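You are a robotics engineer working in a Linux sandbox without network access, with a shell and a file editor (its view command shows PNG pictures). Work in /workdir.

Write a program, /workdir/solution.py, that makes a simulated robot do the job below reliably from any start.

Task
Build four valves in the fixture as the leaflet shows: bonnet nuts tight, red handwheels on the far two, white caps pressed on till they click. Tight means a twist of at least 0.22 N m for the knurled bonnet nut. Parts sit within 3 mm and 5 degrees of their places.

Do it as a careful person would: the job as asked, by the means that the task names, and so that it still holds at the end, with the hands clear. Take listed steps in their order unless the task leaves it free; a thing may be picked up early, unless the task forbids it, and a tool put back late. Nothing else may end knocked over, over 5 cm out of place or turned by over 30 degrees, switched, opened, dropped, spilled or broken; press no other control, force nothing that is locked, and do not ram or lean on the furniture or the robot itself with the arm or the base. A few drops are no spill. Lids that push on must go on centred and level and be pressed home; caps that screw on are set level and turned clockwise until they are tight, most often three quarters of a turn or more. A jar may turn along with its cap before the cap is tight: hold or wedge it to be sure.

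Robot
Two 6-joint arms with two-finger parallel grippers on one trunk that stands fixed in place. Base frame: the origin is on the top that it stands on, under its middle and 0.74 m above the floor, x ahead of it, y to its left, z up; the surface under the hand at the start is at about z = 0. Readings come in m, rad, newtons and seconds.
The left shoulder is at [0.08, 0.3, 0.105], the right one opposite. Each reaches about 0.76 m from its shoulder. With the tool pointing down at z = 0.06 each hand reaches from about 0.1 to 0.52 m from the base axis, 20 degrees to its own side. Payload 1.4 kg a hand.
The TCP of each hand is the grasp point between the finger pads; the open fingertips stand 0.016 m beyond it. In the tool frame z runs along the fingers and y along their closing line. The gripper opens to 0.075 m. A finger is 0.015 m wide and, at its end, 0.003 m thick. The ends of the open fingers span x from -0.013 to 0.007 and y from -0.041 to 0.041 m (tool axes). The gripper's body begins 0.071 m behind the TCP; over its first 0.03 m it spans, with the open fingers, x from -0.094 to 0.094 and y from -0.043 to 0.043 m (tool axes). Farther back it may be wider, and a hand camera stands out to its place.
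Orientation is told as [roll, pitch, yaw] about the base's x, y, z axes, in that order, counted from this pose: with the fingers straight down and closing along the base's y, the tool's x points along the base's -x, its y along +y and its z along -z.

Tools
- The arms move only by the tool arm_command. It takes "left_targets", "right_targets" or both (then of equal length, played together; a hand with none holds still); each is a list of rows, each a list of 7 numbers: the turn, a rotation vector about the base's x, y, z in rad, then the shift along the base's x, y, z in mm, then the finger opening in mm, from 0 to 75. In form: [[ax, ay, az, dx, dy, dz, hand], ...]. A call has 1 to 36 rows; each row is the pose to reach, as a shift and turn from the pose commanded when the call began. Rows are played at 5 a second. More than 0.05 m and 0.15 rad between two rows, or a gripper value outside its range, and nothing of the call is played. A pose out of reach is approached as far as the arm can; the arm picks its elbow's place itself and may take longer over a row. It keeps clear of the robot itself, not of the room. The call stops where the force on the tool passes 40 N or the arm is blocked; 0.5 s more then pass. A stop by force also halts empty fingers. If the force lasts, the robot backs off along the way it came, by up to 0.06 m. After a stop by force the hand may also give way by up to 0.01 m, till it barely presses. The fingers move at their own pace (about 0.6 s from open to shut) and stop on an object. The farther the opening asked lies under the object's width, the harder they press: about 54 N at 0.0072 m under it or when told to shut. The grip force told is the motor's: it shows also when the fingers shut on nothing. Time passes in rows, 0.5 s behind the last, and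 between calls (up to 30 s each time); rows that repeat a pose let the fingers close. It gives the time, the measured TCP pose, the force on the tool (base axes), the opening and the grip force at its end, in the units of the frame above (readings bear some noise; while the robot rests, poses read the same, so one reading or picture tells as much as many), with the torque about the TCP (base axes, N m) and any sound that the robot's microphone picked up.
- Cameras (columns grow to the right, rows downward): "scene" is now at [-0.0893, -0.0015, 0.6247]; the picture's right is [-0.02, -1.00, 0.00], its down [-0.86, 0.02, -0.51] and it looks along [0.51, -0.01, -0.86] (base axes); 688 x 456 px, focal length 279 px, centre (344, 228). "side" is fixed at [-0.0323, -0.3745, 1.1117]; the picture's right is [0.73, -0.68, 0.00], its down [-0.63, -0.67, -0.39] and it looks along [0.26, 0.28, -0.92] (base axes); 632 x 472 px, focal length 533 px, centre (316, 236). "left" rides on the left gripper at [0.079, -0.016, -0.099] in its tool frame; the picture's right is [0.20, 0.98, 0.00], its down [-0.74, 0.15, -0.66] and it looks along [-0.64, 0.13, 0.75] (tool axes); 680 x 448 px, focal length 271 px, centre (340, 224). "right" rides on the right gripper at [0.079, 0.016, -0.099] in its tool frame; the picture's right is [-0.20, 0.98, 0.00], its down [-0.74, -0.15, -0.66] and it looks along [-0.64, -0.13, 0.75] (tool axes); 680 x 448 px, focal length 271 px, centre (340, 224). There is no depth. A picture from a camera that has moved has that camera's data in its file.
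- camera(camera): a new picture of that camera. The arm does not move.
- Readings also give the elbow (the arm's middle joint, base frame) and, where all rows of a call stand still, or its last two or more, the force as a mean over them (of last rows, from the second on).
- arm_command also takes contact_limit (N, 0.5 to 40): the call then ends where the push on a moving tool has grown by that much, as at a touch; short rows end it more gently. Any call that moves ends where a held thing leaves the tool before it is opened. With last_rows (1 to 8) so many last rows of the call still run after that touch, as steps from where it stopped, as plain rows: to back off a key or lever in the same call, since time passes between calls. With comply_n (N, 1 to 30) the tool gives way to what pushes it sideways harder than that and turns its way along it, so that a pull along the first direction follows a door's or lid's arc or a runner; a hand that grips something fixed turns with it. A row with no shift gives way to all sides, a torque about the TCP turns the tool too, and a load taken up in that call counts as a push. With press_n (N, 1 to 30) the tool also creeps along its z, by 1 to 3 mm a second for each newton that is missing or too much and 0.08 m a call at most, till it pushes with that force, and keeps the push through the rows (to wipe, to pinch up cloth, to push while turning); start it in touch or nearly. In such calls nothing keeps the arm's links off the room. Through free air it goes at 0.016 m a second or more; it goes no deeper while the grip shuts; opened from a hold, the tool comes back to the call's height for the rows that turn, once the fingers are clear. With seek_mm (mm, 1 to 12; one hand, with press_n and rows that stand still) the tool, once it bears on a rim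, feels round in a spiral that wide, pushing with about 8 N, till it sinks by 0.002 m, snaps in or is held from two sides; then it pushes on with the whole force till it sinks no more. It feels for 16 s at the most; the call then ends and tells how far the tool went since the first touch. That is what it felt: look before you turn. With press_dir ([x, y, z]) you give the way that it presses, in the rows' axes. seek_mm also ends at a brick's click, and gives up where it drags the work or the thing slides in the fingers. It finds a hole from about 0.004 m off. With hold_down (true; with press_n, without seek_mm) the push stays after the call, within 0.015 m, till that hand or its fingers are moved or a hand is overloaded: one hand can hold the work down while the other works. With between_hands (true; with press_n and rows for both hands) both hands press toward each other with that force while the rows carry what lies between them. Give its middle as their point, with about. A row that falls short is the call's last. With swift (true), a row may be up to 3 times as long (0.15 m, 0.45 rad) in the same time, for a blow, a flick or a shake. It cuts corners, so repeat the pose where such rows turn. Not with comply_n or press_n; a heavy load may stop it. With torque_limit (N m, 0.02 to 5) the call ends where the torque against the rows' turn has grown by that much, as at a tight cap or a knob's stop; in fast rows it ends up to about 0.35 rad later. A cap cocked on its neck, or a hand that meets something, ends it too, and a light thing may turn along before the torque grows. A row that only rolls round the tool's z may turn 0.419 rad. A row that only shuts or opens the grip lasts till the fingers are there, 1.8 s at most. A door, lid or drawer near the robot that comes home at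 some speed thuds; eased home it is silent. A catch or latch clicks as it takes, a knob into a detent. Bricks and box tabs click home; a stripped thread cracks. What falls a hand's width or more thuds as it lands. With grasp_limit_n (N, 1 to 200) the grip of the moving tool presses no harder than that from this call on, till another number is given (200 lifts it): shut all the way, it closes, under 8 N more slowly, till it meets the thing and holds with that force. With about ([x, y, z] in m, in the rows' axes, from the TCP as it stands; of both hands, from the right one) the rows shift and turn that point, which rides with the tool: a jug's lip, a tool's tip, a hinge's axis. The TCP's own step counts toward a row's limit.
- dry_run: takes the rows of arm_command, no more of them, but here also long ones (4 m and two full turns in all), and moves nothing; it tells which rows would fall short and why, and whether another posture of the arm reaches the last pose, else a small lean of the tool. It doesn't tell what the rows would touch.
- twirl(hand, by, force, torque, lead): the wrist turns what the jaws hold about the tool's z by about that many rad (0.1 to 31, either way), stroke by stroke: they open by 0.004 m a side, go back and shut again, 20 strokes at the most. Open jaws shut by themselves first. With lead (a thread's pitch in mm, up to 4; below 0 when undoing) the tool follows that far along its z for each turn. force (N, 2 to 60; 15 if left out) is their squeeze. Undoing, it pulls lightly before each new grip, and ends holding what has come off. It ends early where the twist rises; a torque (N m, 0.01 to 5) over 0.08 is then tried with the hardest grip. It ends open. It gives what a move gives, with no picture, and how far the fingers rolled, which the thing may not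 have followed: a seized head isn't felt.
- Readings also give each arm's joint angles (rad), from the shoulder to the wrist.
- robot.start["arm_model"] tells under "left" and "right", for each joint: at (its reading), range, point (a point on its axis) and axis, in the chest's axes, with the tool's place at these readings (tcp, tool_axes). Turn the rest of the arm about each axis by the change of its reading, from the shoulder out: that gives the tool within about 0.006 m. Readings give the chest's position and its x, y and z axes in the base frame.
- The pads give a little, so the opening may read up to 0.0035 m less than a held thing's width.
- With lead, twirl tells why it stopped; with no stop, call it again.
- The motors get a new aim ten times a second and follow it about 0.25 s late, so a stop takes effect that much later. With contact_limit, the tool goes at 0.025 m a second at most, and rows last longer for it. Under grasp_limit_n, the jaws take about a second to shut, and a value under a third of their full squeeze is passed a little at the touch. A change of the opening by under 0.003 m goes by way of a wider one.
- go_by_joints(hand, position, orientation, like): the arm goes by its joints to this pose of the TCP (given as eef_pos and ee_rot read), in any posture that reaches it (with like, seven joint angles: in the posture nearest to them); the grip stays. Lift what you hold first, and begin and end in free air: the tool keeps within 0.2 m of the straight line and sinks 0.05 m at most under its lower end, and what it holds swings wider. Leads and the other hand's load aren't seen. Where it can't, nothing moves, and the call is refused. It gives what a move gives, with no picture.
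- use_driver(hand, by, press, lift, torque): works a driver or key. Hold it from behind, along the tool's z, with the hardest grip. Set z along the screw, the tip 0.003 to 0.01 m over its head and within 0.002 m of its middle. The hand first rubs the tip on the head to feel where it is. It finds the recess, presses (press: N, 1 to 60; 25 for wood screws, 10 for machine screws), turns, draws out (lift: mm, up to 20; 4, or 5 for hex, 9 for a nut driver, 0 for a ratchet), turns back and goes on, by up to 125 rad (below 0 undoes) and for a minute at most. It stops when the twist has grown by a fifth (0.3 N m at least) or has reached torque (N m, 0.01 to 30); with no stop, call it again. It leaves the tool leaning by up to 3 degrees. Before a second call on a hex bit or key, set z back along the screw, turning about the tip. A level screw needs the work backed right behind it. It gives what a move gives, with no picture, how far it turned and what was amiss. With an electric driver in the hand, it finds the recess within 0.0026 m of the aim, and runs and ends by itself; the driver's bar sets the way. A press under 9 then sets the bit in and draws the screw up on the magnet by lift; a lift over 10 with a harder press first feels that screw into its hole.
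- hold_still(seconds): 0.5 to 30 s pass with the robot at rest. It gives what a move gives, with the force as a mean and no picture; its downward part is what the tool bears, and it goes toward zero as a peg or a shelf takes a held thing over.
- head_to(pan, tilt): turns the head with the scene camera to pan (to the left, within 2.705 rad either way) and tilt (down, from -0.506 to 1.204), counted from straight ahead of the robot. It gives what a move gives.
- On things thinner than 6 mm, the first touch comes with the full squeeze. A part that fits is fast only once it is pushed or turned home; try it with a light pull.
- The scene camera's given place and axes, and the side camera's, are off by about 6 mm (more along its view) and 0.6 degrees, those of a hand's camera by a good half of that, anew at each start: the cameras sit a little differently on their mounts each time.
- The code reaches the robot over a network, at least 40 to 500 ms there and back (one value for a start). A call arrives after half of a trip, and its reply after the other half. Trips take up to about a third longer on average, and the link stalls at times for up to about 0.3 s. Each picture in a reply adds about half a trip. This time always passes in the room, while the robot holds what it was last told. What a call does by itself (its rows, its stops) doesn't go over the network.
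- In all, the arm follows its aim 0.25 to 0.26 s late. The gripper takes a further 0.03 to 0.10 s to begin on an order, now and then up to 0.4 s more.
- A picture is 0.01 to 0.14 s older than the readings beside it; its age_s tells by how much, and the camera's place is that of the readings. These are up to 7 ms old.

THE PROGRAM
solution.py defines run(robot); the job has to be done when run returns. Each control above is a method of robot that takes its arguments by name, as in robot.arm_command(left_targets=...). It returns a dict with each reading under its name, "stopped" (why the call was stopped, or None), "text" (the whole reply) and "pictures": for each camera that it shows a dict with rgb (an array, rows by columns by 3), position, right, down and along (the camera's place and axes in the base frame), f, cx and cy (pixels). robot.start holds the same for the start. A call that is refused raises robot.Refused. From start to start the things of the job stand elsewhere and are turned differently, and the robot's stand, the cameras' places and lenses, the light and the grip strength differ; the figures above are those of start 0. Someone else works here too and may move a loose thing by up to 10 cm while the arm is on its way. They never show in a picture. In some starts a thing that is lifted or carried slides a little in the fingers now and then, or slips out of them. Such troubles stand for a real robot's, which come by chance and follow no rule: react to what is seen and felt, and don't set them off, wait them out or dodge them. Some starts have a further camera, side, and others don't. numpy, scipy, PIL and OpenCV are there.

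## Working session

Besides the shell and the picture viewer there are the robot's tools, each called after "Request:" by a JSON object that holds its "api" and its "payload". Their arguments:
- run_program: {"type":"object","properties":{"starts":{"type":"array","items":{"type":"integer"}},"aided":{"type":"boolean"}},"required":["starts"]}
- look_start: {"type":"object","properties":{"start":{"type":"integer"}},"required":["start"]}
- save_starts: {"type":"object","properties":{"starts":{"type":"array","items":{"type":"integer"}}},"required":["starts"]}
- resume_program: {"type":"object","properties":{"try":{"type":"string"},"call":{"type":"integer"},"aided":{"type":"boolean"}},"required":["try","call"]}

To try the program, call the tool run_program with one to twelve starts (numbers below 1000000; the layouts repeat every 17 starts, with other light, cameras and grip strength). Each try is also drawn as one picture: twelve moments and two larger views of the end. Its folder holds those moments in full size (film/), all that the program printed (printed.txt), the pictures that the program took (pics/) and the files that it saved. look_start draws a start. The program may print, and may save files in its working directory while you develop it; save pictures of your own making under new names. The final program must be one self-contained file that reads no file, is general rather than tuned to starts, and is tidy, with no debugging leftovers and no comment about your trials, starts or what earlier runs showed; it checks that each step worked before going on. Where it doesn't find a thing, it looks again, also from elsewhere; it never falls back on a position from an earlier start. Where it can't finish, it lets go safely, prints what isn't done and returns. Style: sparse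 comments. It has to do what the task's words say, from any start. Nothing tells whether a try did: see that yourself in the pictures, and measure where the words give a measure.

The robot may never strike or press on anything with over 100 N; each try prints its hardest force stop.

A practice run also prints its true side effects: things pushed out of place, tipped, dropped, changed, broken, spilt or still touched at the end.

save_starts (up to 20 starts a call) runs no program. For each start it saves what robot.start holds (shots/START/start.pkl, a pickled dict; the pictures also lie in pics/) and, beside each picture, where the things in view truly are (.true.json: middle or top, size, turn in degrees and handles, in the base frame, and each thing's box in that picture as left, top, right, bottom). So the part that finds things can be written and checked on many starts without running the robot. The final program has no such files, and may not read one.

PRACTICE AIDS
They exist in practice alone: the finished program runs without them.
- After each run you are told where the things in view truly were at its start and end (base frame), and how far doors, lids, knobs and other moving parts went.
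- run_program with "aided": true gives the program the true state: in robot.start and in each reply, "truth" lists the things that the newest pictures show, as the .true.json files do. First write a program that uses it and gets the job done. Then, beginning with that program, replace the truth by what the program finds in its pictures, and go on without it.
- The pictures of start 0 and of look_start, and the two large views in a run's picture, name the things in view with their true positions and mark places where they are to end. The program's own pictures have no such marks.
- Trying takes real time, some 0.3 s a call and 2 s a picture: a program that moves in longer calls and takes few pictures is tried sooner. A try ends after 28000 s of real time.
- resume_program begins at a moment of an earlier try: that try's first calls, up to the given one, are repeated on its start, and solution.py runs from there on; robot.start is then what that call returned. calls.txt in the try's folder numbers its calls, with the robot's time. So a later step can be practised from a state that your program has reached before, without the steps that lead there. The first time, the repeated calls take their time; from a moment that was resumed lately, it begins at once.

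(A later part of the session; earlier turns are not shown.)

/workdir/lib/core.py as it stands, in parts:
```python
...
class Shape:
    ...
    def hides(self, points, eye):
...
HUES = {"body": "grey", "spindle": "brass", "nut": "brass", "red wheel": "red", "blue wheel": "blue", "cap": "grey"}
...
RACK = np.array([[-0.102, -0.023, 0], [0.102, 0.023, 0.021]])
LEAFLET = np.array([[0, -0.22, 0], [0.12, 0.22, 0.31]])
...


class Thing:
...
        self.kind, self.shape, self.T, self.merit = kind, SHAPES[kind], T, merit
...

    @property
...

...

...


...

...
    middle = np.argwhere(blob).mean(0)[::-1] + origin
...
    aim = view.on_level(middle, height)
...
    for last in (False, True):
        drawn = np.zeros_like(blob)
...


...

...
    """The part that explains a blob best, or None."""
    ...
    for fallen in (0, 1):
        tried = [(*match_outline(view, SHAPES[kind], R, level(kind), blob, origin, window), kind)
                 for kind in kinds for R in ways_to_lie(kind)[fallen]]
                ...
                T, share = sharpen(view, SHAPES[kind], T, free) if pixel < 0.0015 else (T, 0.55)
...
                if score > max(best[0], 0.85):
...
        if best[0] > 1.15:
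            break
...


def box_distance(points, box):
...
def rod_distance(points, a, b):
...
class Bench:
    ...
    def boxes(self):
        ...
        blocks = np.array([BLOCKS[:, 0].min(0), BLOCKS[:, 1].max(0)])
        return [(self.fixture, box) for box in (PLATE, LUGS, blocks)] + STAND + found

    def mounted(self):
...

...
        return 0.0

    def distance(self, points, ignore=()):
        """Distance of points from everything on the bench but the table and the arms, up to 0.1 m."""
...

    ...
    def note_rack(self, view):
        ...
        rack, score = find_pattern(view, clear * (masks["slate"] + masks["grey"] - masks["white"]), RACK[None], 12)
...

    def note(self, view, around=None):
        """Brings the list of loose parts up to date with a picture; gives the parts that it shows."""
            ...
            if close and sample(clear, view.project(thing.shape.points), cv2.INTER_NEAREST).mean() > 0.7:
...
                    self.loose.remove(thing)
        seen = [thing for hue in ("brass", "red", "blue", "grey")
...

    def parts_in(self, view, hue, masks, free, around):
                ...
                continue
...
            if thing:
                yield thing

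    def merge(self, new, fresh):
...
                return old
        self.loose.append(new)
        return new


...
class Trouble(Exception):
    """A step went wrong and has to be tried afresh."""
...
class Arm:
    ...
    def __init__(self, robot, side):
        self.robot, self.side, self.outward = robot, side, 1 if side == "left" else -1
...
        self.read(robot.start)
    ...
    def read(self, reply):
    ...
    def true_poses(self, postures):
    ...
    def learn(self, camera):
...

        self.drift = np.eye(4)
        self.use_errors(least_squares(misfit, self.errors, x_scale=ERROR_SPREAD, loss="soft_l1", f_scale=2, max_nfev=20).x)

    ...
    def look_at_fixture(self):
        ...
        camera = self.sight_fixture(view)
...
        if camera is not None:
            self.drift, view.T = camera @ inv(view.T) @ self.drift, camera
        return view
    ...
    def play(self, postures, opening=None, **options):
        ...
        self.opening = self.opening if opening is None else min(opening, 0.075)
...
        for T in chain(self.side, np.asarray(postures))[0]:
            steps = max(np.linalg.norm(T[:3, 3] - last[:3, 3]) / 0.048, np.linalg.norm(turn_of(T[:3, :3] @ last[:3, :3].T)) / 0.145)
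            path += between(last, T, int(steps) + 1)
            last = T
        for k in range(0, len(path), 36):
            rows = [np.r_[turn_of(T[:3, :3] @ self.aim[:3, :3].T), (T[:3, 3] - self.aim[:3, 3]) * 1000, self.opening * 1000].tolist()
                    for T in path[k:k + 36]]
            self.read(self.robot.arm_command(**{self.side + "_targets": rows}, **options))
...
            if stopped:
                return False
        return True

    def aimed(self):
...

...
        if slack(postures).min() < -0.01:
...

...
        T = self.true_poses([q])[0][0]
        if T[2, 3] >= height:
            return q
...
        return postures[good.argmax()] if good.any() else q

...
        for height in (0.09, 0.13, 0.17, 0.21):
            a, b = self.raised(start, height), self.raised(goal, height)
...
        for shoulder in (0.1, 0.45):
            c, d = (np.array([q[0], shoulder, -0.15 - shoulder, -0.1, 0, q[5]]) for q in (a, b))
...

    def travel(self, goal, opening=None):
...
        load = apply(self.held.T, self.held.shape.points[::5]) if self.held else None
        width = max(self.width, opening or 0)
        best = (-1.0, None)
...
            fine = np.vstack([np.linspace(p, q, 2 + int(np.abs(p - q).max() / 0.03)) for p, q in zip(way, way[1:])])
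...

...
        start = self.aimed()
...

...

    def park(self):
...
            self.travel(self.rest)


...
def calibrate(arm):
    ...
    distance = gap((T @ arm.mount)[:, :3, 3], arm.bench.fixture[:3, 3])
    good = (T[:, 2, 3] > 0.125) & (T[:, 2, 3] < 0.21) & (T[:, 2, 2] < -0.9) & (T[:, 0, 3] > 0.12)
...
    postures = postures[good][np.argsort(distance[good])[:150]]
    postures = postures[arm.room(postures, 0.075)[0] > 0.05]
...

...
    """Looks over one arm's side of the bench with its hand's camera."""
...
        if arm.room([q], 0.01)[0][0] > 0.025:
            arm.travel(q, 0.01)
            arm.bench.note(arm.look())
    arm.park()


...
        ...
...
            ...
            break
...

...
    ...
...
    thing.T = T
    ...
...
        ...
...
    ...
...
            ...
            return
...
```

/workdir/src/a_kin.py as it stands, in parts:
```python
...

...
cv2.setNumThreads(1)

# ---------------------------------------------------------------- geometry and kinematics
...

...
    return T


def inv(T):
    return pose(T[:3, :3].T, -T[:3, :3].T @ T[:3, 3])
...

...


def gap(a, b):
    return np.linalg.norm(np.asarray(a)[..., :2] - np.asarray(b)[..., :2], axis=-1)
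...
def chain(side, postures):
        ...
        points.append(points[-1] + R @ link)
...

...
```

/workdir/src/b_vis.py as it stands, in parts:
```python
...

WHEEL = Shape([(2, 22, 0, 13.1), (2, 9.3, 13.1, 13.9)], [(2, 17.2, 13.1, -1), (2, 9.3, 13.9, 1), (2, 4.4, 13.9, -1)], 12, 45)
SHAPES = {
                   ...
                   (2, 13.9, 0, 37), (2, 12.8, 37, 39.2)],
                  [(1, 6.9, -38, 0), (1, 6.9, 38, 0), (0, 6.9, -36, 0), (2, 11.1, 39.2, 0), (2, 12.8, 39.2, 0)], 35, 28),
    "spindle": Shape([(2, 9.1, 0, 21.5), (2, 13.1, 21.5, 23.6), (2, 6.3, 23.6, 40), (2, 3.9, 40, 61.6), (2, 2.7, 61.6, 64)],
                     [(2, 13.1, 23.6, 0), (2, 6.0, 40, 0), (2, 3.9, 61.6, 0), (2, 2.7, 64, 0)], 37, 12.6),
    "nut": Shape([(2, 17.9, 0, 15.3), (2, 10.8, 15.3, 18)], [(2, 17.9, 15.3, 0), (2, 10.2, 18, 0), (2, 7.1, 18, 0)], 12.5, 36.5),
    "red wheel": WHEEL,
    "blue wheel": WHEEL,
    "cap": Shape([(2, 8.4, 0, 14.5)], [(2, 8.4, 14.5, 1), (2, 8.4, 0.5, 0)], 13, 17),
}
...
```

View /workdir/tmp/m.png

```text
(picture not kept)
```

```bash
cd /workdir
python3 - <<'EOF'
p='src/b_vis.py'; s=open(p).read()
s=s.replace("(2, 12.8, 39.2, 0)], 32, 28)","(2, 12.8, 39.2, 0)], 35, 28)").replace("(2, 2.7, 64, 0)], 50, 8)","(2, 2.7, 64, 0)], 37, 12.6)")
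s=s.replace("(2, 7.1, 18, 0)], 8.5, 36.5)","(2, 7.1, 18, 0)], 12.5, 36.5)").replace("(2, 4.4, 13.9, -1)], 8, 45)","(2, 4.4, 13.9, -1)], 12, 45)").replace("(2, 8.4, 0.5, 0)], 8.5, 17)","(2, 8.4, 0.5, 0)], 13, 17)")
open(p,'w').write(s)

p='src/c_bench.py'; s=open(p).read()
old=s[s.index("STAND = ["):s.index("class Thing")]
s=s.replace(old,'''STAND = [(pose(rot_y(-0.2), [0.008, 0, 0]), np.array([[-0.022, -0.022, 0], [0.022, 0.022, 0.5]])),
         (pose(), np.array([[-0.048, -0.048, 0], [0.048, 0.048, 0.05]]))]
STAND += [(pose(p=base * [1, 1, 0]), np.array([[-0.036, -0.105, 0], [0.036, 0.105, 0.02]])) for base in BASES.values()]


''')
s=s.replace("+ [(np.eye(4), box) for box in STAND] + found","+ STAND + found")
s=s.replace('''    def __init__(self, kind, T, merit=0.0):
        self.kind, self.shape, self.T, self.merit = kind, SHAPES[kind], T, merit
        self.failures = 0
''','''    def __init__(self, kind, T, merit=0.0, eye=None):
        self.kind, self.shape, self.T, self.merit = kind, SHAPES[kind], T, merit
        self.eye, self.failures = self.middle + UP if eye is None else eye, 0
''')
s=s.replace('''                score = overlap + 0.5 * share - 0.06 * fallen
                if score > max(best[0], 0.85):
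                    best = score, Thing(kind, T, score - 250 * pixel)
''','''                score = overlap + 0.5 * share - (0.04 + 70 * pixel) * fallen
                if score > max(best[0], 0.85):
                    best = score, Thing(kind, T, score - 250 * pixel, view.T[:3, 3])
''')
old=s[s.index("    def merge(self, new, fresh):"):]
s=s.replace(old,'''    def merge(self, new, fresh):
        """Two sightings are of one part if the line of sight of the poorer passes through the better."""
        for old in sorted(self.loose, key=lambda old: gap(old.middle, new.middle)):
            poorer, better = sorted((old, new), key=lambda thing: thing.merit)
            radius = max(old.shape.radius, new.shape.radius)
            in_line = rod_distance(better.middle, poorer.eye, poorer.middle) < 0.008 + radius and poorer.merit < 0.85
            if HUES[old.kind] == HUES[new.kind] and gap(old.middle, new.middle) < (0.04 if in_line else 0.008) + radius:
                if new.merit > old.merit - 0.25 * fresh:
                    old.kind, old.shape, old.T, old.merit, old.eye = new.kind, new.shape, new.T, new.merit, new.eye
                return old
        self.loose.append(new)
        return new
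''')
s=s.replace('''        self.rack = rack if score > 0.6 else None
        return score
''','''        self.rack = rack if score > 0.55 else None
''')
s=s.replace('''        cube = corners([[-0.8] * 3, [0.8] * 3])
''','''        cube = unit(grid(1, 1, np.eye(3)))
''').replace("cube","ball")
s=s.replace('''                if (drawn & masks["mat"]).sum() > 0.85 * (drawn & clear).sum():
''','''                if (drawn & clear & masks[HUES[thing.kind]]).sum() < 0.1 * (drawn & clear).sum():
''')
# resting level (rack / fixture plate)
s=s.replace('''def match_outline(view, shape, R, blob, origin, free):
    """Rests the shape on the table under a blob; gives the overlap of the two outlines and the pose."""
    middle = np.argwhere(blob).mean(0)[::-1] + origin
    height = (R @ shape.middle)[2] - (shape.points @ R[2]).min()
    aim = view.on_level(middle, height)
    T, overlap = shape.resting(R, aim), 0.0
''','''def match_outline(view, shape, R, level, blob, origin, free):
    """Rests the shape on a level under a blob; gives the overlap of the two outlines and the pose."""
    middle = np.argwhere(blob).mean(0)[::-1] + origin
    height = level + (R @ shape.middle)[2] - (shape.points @ R[2]).min()
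    aim = view.on_level(middle, height)
    T, overlap = shape.resting(R, aim, level), 0.0
''')
s=s.replace("def identify(view, kinds, blob, origin, free):","def identify(view, kinds, level, blob, origin, free):").replace("match_outline(view, SHAPES[kind], R, blob,","match_outline(view, SHAPES[kind], R, level(kind), blob,")
s=s.replace('''            thing = identify(view, kinds, blob, origin, free)
''','''            place = view.on_level([x + w / 2, y + h / 2], 0.03)
            thing = identify(view, kinds, lambda kind: self.level(place, kind), blob, origin, free)
''')
s=s.replace('''    def distance(self, points, ignore=()):''','''    def level(self, place, kind):
        """The height of what a part would stand on here; a spindle sinks into the rack."""
        for T, box, height in ((self.rack, RACK, 0.005 if kind == "spindle" else 0.02), (self.fixture, PLATE, PLATE_TOP)):
            if T is not None and box_distance(apply(inv(T), place)[:2], box[:, :2]) < -0.006:
                return height
        return 0.0

    def distance(self, points, ignore=()):''')
open(p,'w').write(s)

p='src/e_survey.py'; s=open(p).read()
s=s.replace('''(T[:, 2, 2] < -0.9) & (blocks_in_view(arm, T) >= 11)
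''','''(T[:, 2, 2] < -0.9) & (T[:, 0, 3] > 0.12)
    good &= blocks_in_view(arm, T) >= 11
''')
old=s[s.index("def sweep("):]
s=s.replace(old,'''def sweep(arm, reach=0.0, roll=1.3):
    """Looks over one arm's side of the bench with its hand's camera."""
    for bearing in np.linspace(-1.25, 1.7, 7):
        q = arm.rest + [arm.outward * bearing - arm.rest[0], reach, -1.3 * reach, 0, 0, -arm.outward * roll]
        if arm.room([q], 0.01)[0][0] > 0.025:
            arm.travel(q, 0.01)
            arm.bench.note(arm.look())
    arm.park()
''')
open(p,'w').write(s)

p='src/d_arm.py'; s=open(p).read()
old=s[s.index("    def raised(self"):s.index("        best = (-1.0, None)\n        for way in ways:")]
s=s.replace(old,'''    def raised(self, q, height, leeway=0.12):
        """A posture near q with the hand at that height: the tool leans, and draws in, as far as needed."""
        T = self.true_poses([q])[0][0]
        if T[2, 3] >= height:
            return q
        outward, across = rot_z(q[0]).T[:2]
        tries = np.array(sorted(itertools.product(np.arange(0, 0.7, 0.03), np.arange(0, leeway + 0.001, 0.015)),
                                key=lambda t: t[0] + 14 * t[1]))
        postures = self.posture(poses(turn(-tries[:, :1] * across) @ T[:3, :3], [*T[:2, 3], height] - tries[:, 1:] * outward))
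        good = slack(postures) > 0.015
        return postures[good.argmax()] if good.any() else q

    def ways(self, start, goal):
        yield [start, goal]
        for height in (0.09, 0.13, 0.17, 0.21):
            a, b = self.raised(start, height), self.raised(goal, height)
            yield [start, a, b, goal]
        for shoulder in (0.1, 0.45):
            c, d = (np.array([q[0], shoulder, -0.15 - shoulder, -0.1, 0, q[5]]) for q in (a, b))
            yield from ([start, a, (c + d) / 2, b, goal], [start, a, c, d, b, goal], [start, a, c * 0.7, d * 0.7, b, goal])
        for change in np.random.default_rng(0).normal(0, [0.3, 0.2, 0.2, 0.1, 0.1, 0.7], (40, 2, 6)):
            yield [start, *np.clip([a, b] + change, LOW + 0.05, HIGH - 0.05), goal]

    def travel(self, goal, opening=None):
        """Goes to a posture by the first of some ways over and around things that keeps clear of them."""
        load = apply(self.held.T, self.held.shape.points[::5]) if self.held else None
        width = max(self.width, opening or 0)
''').replace("for way in ways:","for way in self.ways(inverse(self.side, self.aim), goal):")
s=s.replace('''        poses, last = [], self.aim''','''        path, last = [], self.aim''').replace("poses += between(last","path += between(last").replace("range(0, len(poses), 36)","range(0, len(path), 36)").replace("poses[k:k + 36]","path[k:k + 36]")
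s=s.replace('''    def follow(self, poses, opening=None, **options):
        postures = self.posture(poses)''','''    def follow(self, path, opening=None, **options):
        postures = self.posture(path)''')
s=s.replace('''            if self.reply["stopped"] or "out of reach" in self.reply["text"]:
                self.aim = self.reading
                return False
            self.aim = path[k:k + 36][-1]
        return True
''','''            stopped = self.reply["stopped"] or "out of reach" in self.reply["text"]
            self.aim = self.reading if stopped else path[k:k + 36][-1]
            if self.held and self.width < 0.002:
                raise Trouble(f"the {self.held.kind} slipped out of the fingers")
            if stopped:
                return False
        return True
''')
s=s.replace('''        if camera is not None:
            self.drift, view.T''','''        dbg("sight", None if camera is None else (apply(camera @ inv(view.T), self.T[:3, 3]) - self.T[:3, 3]) * 1000)  # DEV
        if camera is not None:
            self.drift, view.T''')
s=s.replace('''        self.drift = np.eye(4)
        if np.abs(self.q - self.rest)''','''        if np.abs(self.q - self.rest)''')
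open(p,'w').write(s)

p='src/a_kin.py'; s=open(p).read()
s=s.replace('''def inv(T):''','''def poses(R, p):
    T = np.tile(np.eye(4), (len(R), 1, 1))
    T[:, :3, :3], T[:, :3, 3] = R, p
    return T


def inv(T):''').replace('''    T = np.tile(np.eye(4), (len(postures), 1, 1))
    T[:, :3, :3], T[:, :3, 3] = R @ DOWN, points[-1]
    return T, np.stack(points, 1)''','''    return poses(R @ DOWN, points[-1]), np.stack(points, 1)''')
s=s.replace('''cv2.setNumThreads(1)
''','''from dbg import dbg, snap, checkpoint  # DEV
cv2.setNumThreads(1)
''')
s=s.replace('''def gap(a, b):''','''def heading(v):
    return np.arctan2(v[1], v[0])


def gap(a, b):''')
open(p,'w').write(s)
EOF
cat > src/f_plan.py <<'EOF'


# ---------------------------------------------------------------- choosing grasps and moves

PAD = np.array([-0.002, 0, 0.008])
YAWS = turn(np.radians(np.arange(0, 360, 15))[:, None] * UP)
LEANS = turn(np.radians(np.arange(-42, 61, 6))[:, None] * [0, -1, 0])
SEATS = {"body": 0.026, "spindle": 0.044, "nut": 0.056, "red wheel": 0.084, "blue wheel": 0.084, "cap": 0.097}
ENTRIES = {"body": 0.013, "spindle": 0.0215, "nut": 0.014, "red wheel": 0.024, "blue wheel": 0.024, "cap": 0.011}
TIP = SEATS["spindle"] + SHAPES["spindle"].top


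def seat_of(bench, kind, nest):
    return bench.fixture @ pose(p=[*NESTS[nest], SEATS[kind]])


def span(thing):
    return thing.shape.width + 0.018


def grip_point(thing):
    if abs(thing.T[2, 2]) > 0.9 and thing.shape.top < 0.02:
        return thing.middle + UP * (thing.shape.grip - thing.shape.top / 2)
    point = apply(thing.T, UP * (thing.shape.grip - 0.005 * (not thing.upright)))
    return np.r_[point[:2], max(point[2], 0.013)]


def hold_costs(arm, tools, width, rise, ignore):
    """What speaks against each tool pose; infinite where it, or the way up from it, is blocked or out of reach."""
    low, high = arm.posture(tools), arm.posture(lifted(tools, rise))
    reach, costs = np.minimum(slack(low), slack(high)), np.full(len(tools), np.inf)
    good = (reach > 0.025) & (np.abs(tools[:, 2, 1]) < 0.3)
    if good.any():
        room, height = np.minimum(arm.room(low[good], width, ignore), arm.room(high[good], width, ignore))
        cost = ((tools[good, 2, 0] + 0.19) / 0.25) ** 2 + low[good, 5] ** 2 / 8 + 0.04 / reach[good] + 0.015 / np.maximum(room, 1e-4)
        costs[good] = np.where((room > 0.002) & (height > 0), cost, np.inf)
    return costs


def grasps(arm, thing):
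    """Ways to take a loose part, cheapest first: costs, and tool poses in the part's frame."""
    flat = abs(thing.T[2, 2]) > 0.9
    yaws = rot_z(heading(thing.T[:, 0 if flat else 2])) @ (YAWS if flat else YAWS[::12])
    R = (yaws[:, None] @ LEANS @ DOWN).reshape(-1, 3, 3)
    tools = poses(R, grip_point(thing) - R @ PAD)
    costs = hold_costs(arm, tools, span(thing), 0.012, [thing]) + 0.1 * (1 - R[:, :, 1] @ arm.T[:3, 1])
    order = np.argsort(costs)[:np.isfinite(costs).sum()]
    if thing.kind != "body":
        order = order[np.sort(np.unique(np.round(thing.T[:3, 2] @ R[order], 1), axis=0, return_index=True)[1])]
    return costs[order], inv(thing.T) @ tools[order]


def best_move(arm, thing, holds, target, nest=None):
    """The cheapest of the holds that brings the part to the target: cost, hold, and the part's final pose."""
    costs, grips = holds
    if not len(costs):
        return np.inf, None, None
    ends = target @ poses(YAWS[:1] if thing.kind == "body" else YAWS, (0, 0, 0))
    tools = (ends @ grips[:, None]).reshape(-1, 4, 4)
    if nest is None:
        total = hold_costs(arm, tools, span(thing), 0.012, [thing])
    else:
        total = 2 * hold_costs(arm, tools, span(thing) - 0.006, ENTRIES[thing.kind] + 0.005, [thing] + arm.bench.built[nest])
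        total[np.abs(tools[:, 2, 0] + 0.2) > 0.27] = np.inf
    total += np.repeat(costs, len(ends))
    k = total.argmin()
    return total[k], grips[k // len(ends)], ends[k % len(ends)]


def resting_places(arm, thing, nest):
    """Free poses on the table, with their costs, from which the arm nearest to the nest takes a part on easily."""
    bench, goal = arm.bench, seat_of(arm.bench, thing.kind, nest)
    taker = min(BASES.values(), key=lambda base: gap(base, goal[:3, 3]))
    spots = grid(0.3, 0.02) + [0.3, 0, 0.01]
    spots = spots[np.abs(spots[:, 0] - 0.3) < 0.19]
    room = bench.distance(spots, [thing]) - thing.shape.radius
    costs = sum(((gap(spots, base) - 0.3) / 0.12) ** 2 for base in (taker, BASES[arm.side])) + 0.08 / np.maximum(room, 1e-4)
    costs[(room < 0.015) | (gap(spots, taker) > 0.46)] = np.inf
    for _ in range(5):
        spot, cost = spots[costs.argmin()], costs.min()
        costs[gap(spots, spot) < 0.05] = np.inf
        easiest = heading(spot - taker) - heading(goal[:3, 3] - taker) + heading(goal[:, 0])
        turns = [(abs(yaw), rot_z(easiest + yaw)) for yaw in (np.arange(-3, 4) * 0.8 if thing.kind == "body" else [0])]
        if not thing.upright:
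            side = rot_y(np.pi / 2) if thing.T[2, 2] < -0.9 else rot_z(-heading(thing.T[:, 2])) @ thing.T[:3, :3]
            turns += [(30, rot_z(heading(spot - taker) + yaw) @ side) for yaw in (1.9, -1.9)]
        if np.isfinite(cost):
            yield from ((cost + extra, thing.shape.resting(R, spot)) for extra, R in turns)


def plan_with(arm, thing, holds, nests):
    """Moves (cost, hold, final pose, nest): into each nest that the arm can serve, else to a better place on the table."""
    moves = [(*best_move(arm, thing, holds, seat_of(arm.bench, thing.kind, nest), nest), nest) for nest in nests]
    return sorted((move for move in moves if np.isfinite(move[0])), key=lambda move: move[0]) or relay(arm, thing, holds, nests[0])


def relay(arm, thing, holds, nest):
    moves = []
    for extra, target in resting_places(arm, thing, nest) if len(holds[0]) else ():
        cost, grip, end = best_move(arm, thing, holds, target)
        if np.isfinite(cost):
            moves.append((20 + cost + extra + 10 * gap(BASES[arm.side], arm.bench.fixture[:3, 3]), grip, end, None))
    return sorted(moves, key=lambda move: move[0])[:1]


def choose(bench, kind, nests):
    """The arm and the part to go for next: one that goes straight into few nests comes first."""
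    things = sorted((thing for thing in bench.loose if thing.kind == kind), key=lambda thing: thing.failures - thing.merit)
    options = []
    for thing in things[:len(nests) + 1]:
        plans = [(plan_with(arm, thing, grasps(arm, thing), nests), arm) for arm in bench.arms]
        served = {move[3] for moves, _ in plans for move in moves} - {None}
        doubt = 15 * thing.failures + 40 * (things.index(thing) >= len(nests))
        options += [(moves[0][0] + 3 * len(served) + doubt + arm.parked(), arm, thing) for moves, arm in plans if moves]
    return min(options, key=lambda option: option[0])[1:] if options else (None, None)
EOF
cat > src/g_job.py <<'EOF'


# ---------------------------------------------------------------- handling parts

HOVER = 0.095


def take_turn(arm):
    for other in arm.bench.arms:
        if other is not arm:
            other.park()


def tool_on(thing, grip):
    R = thing.T[:3, :3] @ grip[:3, :3]
    return pose(R, grip_point(thing) - R @ PAD)


def refit(view, thing, T, spread, free, frame=np.eye(4)):
    """Fits a part's edges near a pose, with the spread of turns and shifts given in the frame's axes."""
    camera, view.T = view.T, inv(frame) @ view.T
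    T = inv(frame) @ T
    axes = np.diag(spread[3:])[np.argsort(spread[3:])[1:]]
    start, _ = best_shift(view, thing.shape.edges, T, grid(2, min(1, 0.0005 / max(spread[3:])), axes), free)
    T, share, count = fit_edges(view, thing.shape.edges, T, spread, free, start, apply(T, UP * thing.shape.grip), (3, 2, 1.5, 1.5))
    view.T = camera
    return frame @ T, share * min(1, count / 20)


def look_near(arm, place):
    """Looks at a place from high up and from two sides."""
    base = BASES[arm.side]
    reach = np.clip(4 * (gap(place, base) - 0.28), 0, 0.8)
    for roll in (1.3, -1.3):
        q = arm.rest + [heading(place - base) - arm.rest[0], reach, -1.3 * reach, 0, 0, roll]
        q[0] = np.clip(q[0] * arm.outward, -1.3, 2) * arm.outward
        if arm.room([q], arm.width)[0][0] > 0.025:
            arm.travel(q)
            arm.bench.note(arm.look())


def approach(arm, thing, nests):
    """Brings the open hand over a loose part until its camera confirms it; gives the move planned for it."""
    for looks in range(4):
        moves = plan_with(arm, thing, grasps(arm, thing), nests)
        if not moves:
            raise Trouble(f"no grasp on the {thing.kind}")
        hover = arm.raised(arm.posture(tool_on(thing, moves[0][1])), HOVER)
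        if looks and np.abs((hover - arm.q) * [5, 5, 5, 3, 3, 1]).max() < 0.8:
            return moves[0]
        arm.travel(hover, span(thing))
        kind, place, view = thing.kind, thing.middle, arm.look()
        seen = arm.bench.note(view, place)
        dbg("hover", kind, thing in seen, thing.kind, place * 1000, (thing.middle - place) * 1000, thing.merit, tilt_of(thing.T))  # DEV
        snap(view, seen, "hover")  # DEV
        if thing not in seen:
            thing.merit -= 0.3
            look_near(arm, place)
        if thing not in seen or thing.kind != kind:
            break
    raise Trouble("the part is not where it was seen")


def pick(arm, thing, grip):
    R = tool_on(thing, grip)[:3, :3]
    arm.travel(arm.raised(arm.posture(tool_on(thing, grip)), HOVER))
    arm.line(lifted(tool_on(thing, grip), 0.012), 0.015)
    view = arm.look()
    T, share = refit(view, thing, thing.T, [0.005, 0.005, 0.05, 0.003, 0.003, 0.0015], view.free)
    dbg("close look", (T - thing.T)[:3, 3] * 1000, T[2, 3] * 1000, share)  # DEV
    snap(view, [Thing(thing.kind, T)], "close")  # DEV
    if share < 0.3:
        raise Trouble(f"the {thing.kind} is not between the fingers")
    thing.T = T
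    tool = pose(R, grip_point(thing) - R @ PAD)
    arm.line(pose(p=tool[:3, 3] - arm.T[:3, 3]) @ arm.aimed())
    arm.settle(tool, 0.0015, PAD, 3)
    arm.grip(0)
    dbg("grip", arm.width * 1000, (arm.T - tool)[:3, 3] * 1000, arm.q)  # DEV
    if not -0.0055 < arm.width - thing.shape.width < 0.003:
        raise Trouble(f"the fingers did not close on the {thing.kind}")
    view = arm.look()
    centred = pose(p=-arm.T[:3, 1] * apply(inv(arm.T), grip_point(thing))[1]) @ thing.T
    T, share = refit(view, thing, centred, [0.01, 0.01, 0.04, 0.0015, 0.0015, 0.0007], view.free)
    dbg("held", (T - centred)[:3, 3] * 1000, T[2, 3] * 1000, tilt_of(T), share)  # DEV
    snap(view, [Thing(thing.kind, T)], "held")  # DEV
    arm.bench.loose.remove(thing)
    thing.T, arm.held = inv(arm.T) @ T, thing
    arm.rise(0.03)


def check_hold(arm, view):
    """Follows the held part if it has slid in the fingers."""
    thing, T = arm.held, arm.T @ arm.held.T
    best = refit(view, thing, T, [0.005, 0.01, 0.01, 0.0005, 0.0004, 0.0005], view.free, arm.T)
    firm = best[1]
    for swing in (0, -0.12, 0.12, -0.25, 0.25) if firm < 0.7 else ():
        guess = moved(T, np.r_[swing * arm.T[:3, 1], 0, 0, 0], apply(arm.T, PAD))
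        fit = refit(view, thing, guess, [0.01, 0.06, 0.03, 0.003, 0.0004, 0.004], view.free, arm.T)
        if fit[1] > max(best[1], firm + 0.12):
            best = fit
    dbg("hold", firm, best[1], (inv(arm.T) @ best[0] - thing.T)[:3, 3] * 1000, turn_of((inv(arm.T) @ best[0] @ inv(thing.T))[:3, :3]))  # DEV
    snap(view, [Thing(thing.kind, best[0])] + arm.bench.mounted(), "hold")  # DEV
    thing.T = inv(arm.T) @ best[0]
    return best[1]


def holding(arm, end):
    """The tool pose that gives the held part this pose; a round part may turn about its axis, the tool keeps its way."""
    return end @ inv(arm.held.T)


def release(arm):
    thing, arm.held = arm.held, None
    thing.T = arm.T @ thing.T
    arm.grip(thing.shape.width + 0.012)
    return thing


def set_down(arm, end):
    thing = arm.held
    tool = holding(arm, end)
    arm.travel(arm.raised(arm.posture(tool), tool[2, 3] + 0.03))
    check_hold(arm, arm.look())
    tool = holding(arm, end)
    arm.line(lifted(tool, 0.006))
    sink(arm, tool[2, 3] - 0.006, 0.004)
    arm.bench.loose.append(release(arm))
    thing.T, thing.eye = thing.shape.resting(end[:3, :3], thing.middle), thing.middle + UP
    arm.rise(0.045)


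def sink(arm, level, push):
    """Lowers the tool to a level, or until the command leads it by the push; tells whether it got there."""
    lag = arm.T[2, 3] - arm.aimed()[2, 3] if arm.lag is None else arm.lag
    for _ in range(12):
        height = arm.T[2, 3]
        if height < level + 0.001:
            return True
        arm.line(lifted(arm.aimed(), height - lag - push - arm.aimed()[2, 3]), 0.004)
        dbg("sink", (arm.T[2, 3] - level) * 1000, (arm.T - arm.aimed())[:3, 3] * 1000, arm.reply[arm.side + "_ft_force"])  # DEV
        if arm.T[2, 3] > height - 0.0012:
            break
    return False


def insert(arm, end):
    """Lowers the held part into or onto its seat, feeling round for it where it stands on a rim."""
    thing, entry = arm.held, ENTRIES[arm.held.kind]
    over = max(entry, TIP - SEATS["nut"] if thing.kind == "nut" else 0)
    low = arm.posture(lifted(holding(arm, end), entry))
    if slack(low) < 0:
        raise Trouble("the seat is out of reach with this hold")
    arm.travel(arm.raised(low, holding(arm, end)[2, 3] + over + 0.014, 0))
    if check_hold(arm, arm.look_at_fixture()) < 0.25:
        raise Trouble(f"the {thing.kind} has turned in the fingers")
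    if over > entry:
        high = arm.true_poses([arm.raised(arm.posture(holding(arm, end)), holding(arm, end)[2, 3] + over - 0.008, 0)])[0][0]
        arm.line(high)
        arm.settle(high, 0.0015)
    arm.line(lifted(holding(arm, end), entry + 0.004), 0.006)
    check_hold(arm, arm.look_at_fixture())
    tool, foot = holding(arm, end), thing.T[:3, 3]
    for k in range(10):
        offset = 0.0011 * np.sqrt(k) * rot_z(2.4 * k)[0]
        if k:
            arm.line(lifted(arm.aimed(), 0.01))
        done = arm.settle(pose(p=offset) @ lifted(tool, entry + 0.003), 0.0009, foot)
        dbg("aligned", k, done, (apply(arm.T, foot) - end[:3, 3]) * 1000)  # DEV
        arm.lag = arm.T[2, 3] - arm.aimed()[2, 3]
        sink(arm, tool[2, 3] - 0.008, 0.008)
        dbg("sunk", (apply(arm.T, foot) - end[:3, 3]) * 1000)  # DEV
        if apply(arm.T, foot)[2] < end[2, 3] + 0.006:
            return
    raise Trouble(f"the {thing.kind} does not go into its seat")
EOF
python3 - <<'EOF'
p='/workdir/src/d_arm.py'; s=open(p).read()
old=s[s.index("    def park(self):"):]
s=s.replace(old,'''    def rise(self, height):
        start = self.aimed()
        self.line(self.true_poses([self.raised(self.posture(start), self.T[2, 3] + height)])[0][0], 0.012)

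    def parked(self):
        return np.abs(self.q - self.rest).max() < 0.1

    def park(self):
        if not self.parked():
            self.travel(self.rest)
''').replace("self.bench = self.held = None","self.bench = self.held = self.lag = None")
open(p,'w').write(s)
EOF
cat > build.py <<'EOF'
import glob,sys
src=''.join(open(f).read() for f in sorted(glob.glob('/workdir/src/*.py')))
open('/workdir/lib/core.py','w').write(src)
if 'final' in sys.argv:
    open('/workdir/solution.py','w').write(''.join(l for l in src.splitlines(True) if not l.rstrip().endswith('# DEV')))
EOF
cat > lib/dbg.py <<'EOF'
import pickle,time,sys,os,traceback
import numpy as np, cv2
np.set_printoptions(precision=3,suppress=True,linewidth=170)
S={'log':None}
def fmt(a):
    if isinstance(a,(float,np.floating)): return f'{a:.2f}'
    if isinstance(a,(list,tuple)) and a and isinstance(a[0],float): a=np.array(a)
    if isinstance(a,np.ndarray): return '['+' '.join(f'{x:.2f}' if abs(a).max()<3.2 else f'{x:.1f}' for x in a.ravel())+']'
    return str(a)
def dbg(*a):
    line=' '.join(fmt(x) for x in a)
    if S['log'] is None:
        if S.get('echo'): print(line)
        return
    with open('trace.txt','a') as f: f.write(f"{S['log'].n} {line}\n")
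def snap(view,things,tag):
    if S['log'] is None: return
    with open('snaps.pkl','ab') as f: pickle.dump((S['log'].n,tag,view.T,[(t.kind,t.T) for t in things]),f)
def checkpoint(bench):
    if S['log'] is None: return
    with open('states.pkl','ab') as f: pickle.dump((S['log'].n,pickle.dumps(bench)),f)
class Log:
    def __init__(s,robot,n=0):
        s._r=robot; s.start=robot.start; s.Refused=robot.Refused; s.n=n; S['log']=s
        s._f=open('log.pkl','wb')
        for k in range(n): pickle.dump(None,s._f)
        pickle.dump(('start',{},robot.start),s._f)
    def __getattr__(s,name):
        if name.startswith('__'): raise AttributeError(name)
        def call(**kw):
            s.n+=1
            o=getattr(s._r,name)(**kw)
            extra=[l for l in o['text'].split('\n') if not l.startswith(('left_','right_','chest','head','clock','stops so','left joints','right joints','taken'))]
            if extra: dbg('   >>',name,extra)
            pickle.dump((name,kw,{**o,'pictures':{c:{**p,'rgb':cv2.imencode('.png',np.ascontiguousarray(p['rgb']))[1]} for c,p in o.get('pictures',{}).items()}}),s._f); s._f.flush()
            return o
        return call
    def __reduce__(s): return (type(None),())
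def records(path):
    out=[]
    with open(path,'rb') as f:
        while True:
            try: out.append(pickle.load(f))
            except (EOFError,pickle.UnpicklingError): return out
class Pic(dict):
    def __getitem__(s,k):
        v=dict.__getitem__(s,k)
        return cv2.imdecode(v,1) if k=='rgb' and v.ndim<3 else v
def load(run):
    L=records(f'/workdir/runs/{run}/log.pkl')
    for r in L:
        if r: r[2]['pictures']={c:Pic(p) for c,p in r[2].get('pictures',{}).items()}
    return L
def state(run,n,robot=None):
    b=pickle.loads([s for k,s in records(f'/workdir/runs/{run}/states.pkl') if k<=n][-1])
    for a in b.arms: a.robot=robot
    return b
class Done(Exception): pass
class Replay:
    class Refused(Exception): pass
    def __init__(s,L,n=0): s.L=L; s.n=n; s.start=next(r for r in L if r)[2]
    def __getattr__(s,name):
        if name.startswith('__'): raise AttributeError(name)
        def call(**kw):
            s.n+=1
            if s.n>=len(s.L) or s.L[s.n][0]!=name: raise Done(f'{s.n} {name}')
            return s.L[s.n][2]
        return call
    def __reduce__(s): return (type(None),())
def guarded(f):
    def run(robot):
        try: f(robot)
        except Exception as e:
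            dbg(traceback.format_exc()); print('EXC',repr(e))
    return run
EOF
cat > snaps.py <<'EOF'
# snaps.py run cols scale crop(all|x0,y0,x1,y1) n|a-b|tag ... -> tmp/m.png with model overlays
import sys; sys.path[:0]=['/workdir/lib','/workdir']
from dbg import *
from viz import *
from mont import mont
run,cols,scale,crop=sys.argv[1:5]; scale=float(scale)
L=load(run); R=records(f'/workdir/runs/{run}/snaps.pkl'); ims=[];lab=[]
tags=[a for a in sys.argv[5:] if not a[0].isdigit()]; idx=[]
for a in sys.argv[5:]:
    if a[0].isdigit(): x=a.split('-'); idx+=range(int(x[0]),int(x[-1])+1)
for n,tag,T,things in R:
    if (not idx or n in idx) and (not tags or tag in tags):
        v=View(list(L[n][2]['pictures'].values())[0]); v.T=T
        im=draw(v,[Thing(k,P) for k,P in things],scale=scale)
        if crop!='all':
            x0,y0,x1,y1=(int(int(c)*scale) for c in crop.split(',')); im=im[y0:y1,x0:x1]
        ims.append(im); lab.append(f'{n} {tag}')
mont(ims,int(cols),1,labels=lab)
EOF
python3 build.py && python3 tmp/t3.py 0 1 3 6 8 10 13 16 2>&1 | tail -40
```

```text
0 rack 1 True [4, 4, 4, 2, 2, 4]
1 rack 1 True [3, 2, 4, 2, 2, 6]
   missed body [0.484 0.385 0.025]
   missed spindle [0.22  0.519 0.032]
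   missed spindle [0.279 0.539 0.032]
3 rack 1 True [4, 3, 4, 2, 2, 4]
   missed spindle [0.136 0.178 0.015]
   extra spindle [0.2   0.373 0.032] 1.13 0.0
6 rack 1 True [4, 4, 4, 2, 2, 4]
8 rack 1 True [4, 4, 4, 2, 2, 4]
   extra spindle [0.527 0.335 0.011] 0.57 1.8
10 rack 1 True [2, 4, 4, 1, 2, 4]
   missed red wheel [ 0.378 -0.684  0.007]
   missed body [ 0.155 -0.418  0.025]
   missed body [ 0.127 -0.532  0.025]
13 rack 1 True [4, 5, 4, 2, 2, 4]
   extra spindle [0.428 0.125 0.011] 0.67 1.8
16 rack 1 True [2, 4, 3, 1, 2, 5]
   missed red wheel [ 0.287 -0.62   0.007]
   missed body [ 0.204 -0.333  0.025]
   missed body [ 0.119 -0.451  0.025]
```

```bash
cd /workdir && cat > src/h_main.py <<'EOF'


# ---------------------------------------------------------------- the job

STEPS = [(0, "body", range(4)), (1, "spindle", range(4)), (2, "nut", range(4)), (3, "red wheel", (0, 1)),
         (3, "blue wheel", (2, 3)), (4, "cap", range(4))]


def inspect(arm, kind, nest):
    """Looks whether a part sits in its seat; gives its pose there, or None."""
    view, seat, stack = arm.look_at_fixture(), seat_of(arm.bench, kind, nest), arm.bench.built[nest]

    def edges(eye):
        rows = SHAPES[kind].edges(eye)
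        for thing in stack[:-1]:
            T = inv(thing.T) @ seat
            rows = rows[~thing.shape.hides(apply(T, rows[:, :3]), apply(T, eye))]
        return rows

    start, _ = best_shift(view, edges, seat, grid(0.012, 0.0005, UP[None]), view.free)
    T, share, count = fit_edges(view, edges, seat, [0.01, 0.01, 0.02, 0.0007, 0.0007, 0.01], view.free, start, reaches=(3, 2, 1.5, 1.5))
    dbg("INSPECT", kind, nest, (T - seat)[:3, 3] * 1000, tilt_of(T), share, count)  # DEV
    snap(view, [Thing(kind, T)], "inspect")  # DEV
    return T


def mount(arm, end, nest):
    kind = arm.held.kind
    insert(arm, end)
    thing = release(arm)
    arm.bench.built[nest].append(thing)
    thing.T = seat_of(arm.bench, kind, nest)
    arm.rise(0.05)
    inspect(arm, kind, nest)


def advance(bench, kind, nests):
    for arm in bench.arms:
        arm.drift, arm.lag = np.eye(4), None
    arm, thing = choose(bench, kind, nests)
    if thing is None:
        raise Trouble(f"no {kind} within reach")
    dbg("GO", arm.side, kind, thing.middle * 1000)  # DEV
    take_turn(arm)
    cost, grip, end, nest = approach(arm, thing, nests)
    dbg("plan", cost, nest, end[:3, 3] * 1000, "lean", -grip[2, 0])  # DEV
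    pick(arm, thing, grip)
    checkpoint(bench)  # DEV
    if nest is None:
        set_down(arm, end)
    else:
        mount(arm, end, nest)
EOF
python3 build.py
cat > solution.py <<'EOF'
import os; os.environ['OPENBLAS_NUM_THREADS']='1'
import sys; sys.path.insert(0,'/workdir/lib')
from dbg import *
from core import *
@guarded
def run(robot):
    robot=Log(robot); t=time.time()
    arms=[Arm(robot,s) for s in BASES]
    bench=open_bench(robot,arms)
    look_round(robot,bench)
    for a in arms:
        calibrate(a); sweep(a)
    print(robot.n,[sum(t.kind==k for t in bench.loose) for k in SHAPES])
    for level,kind,nests in STEPS[:2]:
        while todo:=[n for n in nests if len(bench.built[n])==level]:
            checkpoint(bench)
            advance(bench,kind,todo)
    checkpoint(bench)
EOF
cat > tmp/t5.py <<'EOF'
import sys; sys.path[:0]=['/workdir/lib','/workdir']
from dbg import *
from core import *
for st in (0,6,8,13):
    b=pickle.load(open(f'tmp/sv{st}.pkl','rb'))[0]
    for level,kind,nests in STEPS:
        t=time.time(); a,th=choose(b,kind,list(nests)); t=time.time()-t
        print(st,kind,round(t,2),a and a.side,[[(round(m[0]),m[3]) for m in plan_with(a,x,grasps(a,x),list(nests))[:1]] for x in b.loose if x.kind==kind for a in b.arms])
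EOF
python3 tmp/t5.py
```

```text
0 body 0.95 right [[(3, 2)], [(3, 1)], [(38, None)], [(2, 1)], [(5, 2)], [(5, 1)], [], [(3, 3)]]
0 spindle 1.57 right [[(2, 2)], [(1, 3)], [(1, 2)], [(2, 3)], [(2, 2)], [(30, None)], [(2, 2)], [(32, None)]]
0 nut 1.63 right [[(2, 2)], [(2, 3)], [], [(1, 3)], [(37, None)], [(2, 3)], [], [(2, 3)]]
0 red wheel 0.37 right [[], [(1, 1)], [], [(1, 1)]]
0 blue wheel 0.45 right [[], [(1, 3)], [], [(1, 3)]]
0 cap 0.68 left [[], [], [(1, 2)], [], [(2, 2)], [], [(2, 2)], []]
6 body 0.82 right [[(3, 2)], [(2, 3)], [], [(3, 3)], [(2, 2)], [], [(5, 2)], []]
6 spindle 1.12 left [[(2, 2)], [(3, 3)], [(2, 2)], [(4, 3)], [(2, 2)], [], [(1, 2)], []]
6 nut 1.24 right [[], [(2, 3)], [(2, 2)], [(31, None)], [], [(2, 3)], [], [(2, 3)]]
6 red wheel 0.46 right [[(34, None)], [(2, 1)], [(3, 0)], [(2, 1)]]
6 blue wheel 0.31 right [[], [(1, 3)], [], [(30, None)]]
6 cap 1.22 right [[(3, 2)], [(2, 3)], [(4, 2)], [(2, 3)], [(2, 2)], [], [(2, 2)], []]
8 body 0.99 left [[(5, 0)], [(6, 3)], [(2, 3)], [(5, 3)], [(4, 2)], [], [(2, 2)], []]
8 spindle 0.86 left [[(2, 2)], [], [(2, 2)], [], [(56, None)], [], [(1, 2)], []]
8 nut 1.62 left [[(2, 2)], [(5, 3)], [(2, 2)], [(6, 3)], [(3, 2)], [(5, 3)], [], [(32, None)]]
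8 red wheel 0.77 left [[], [(28, None)], [(1, 0)], [(29, None)]]
8 blue wheel 0.2 right [[], [(5, 3)], [(30, None)], [(5, 3)]]
8 cap 1.1 left [[(2, 2)], [(6, 3)], [(3, 2)], [(8, 3)], [(2, 2)], [], [(1, 2)], []]
13 body 1.11 right [[(2, 3)], [(2, 3)], [], [(2, 3)], [(2, 2)], [(42, None)], [(2, 2)], []]
13 spindle 1.92 right [[(2, 2)], [(2, 3)], [(3, 2)], [(34, None)], [(1, 2)], [], [(60, None)], [], [(1, 2)], []]
13 nut 1.45 right [[(2, 2)], [(2, 3)], [(41, None)], [(2, 3)], [], [(2, 3)], [], [(2, 3)]]
13 red wheel 0.31 right [[], [(3, 1)], [], [(2, 1)]]
13 blue wheel 0.29 right [[], [(1, 3)], [(35, None)], [(1, 3)]]
13 cap 1.17 right [[(2, 2)], [(2, 3)], [(2, 2)], [(33, None)], [(1, 2)], [], [(2, 2)], []]
```

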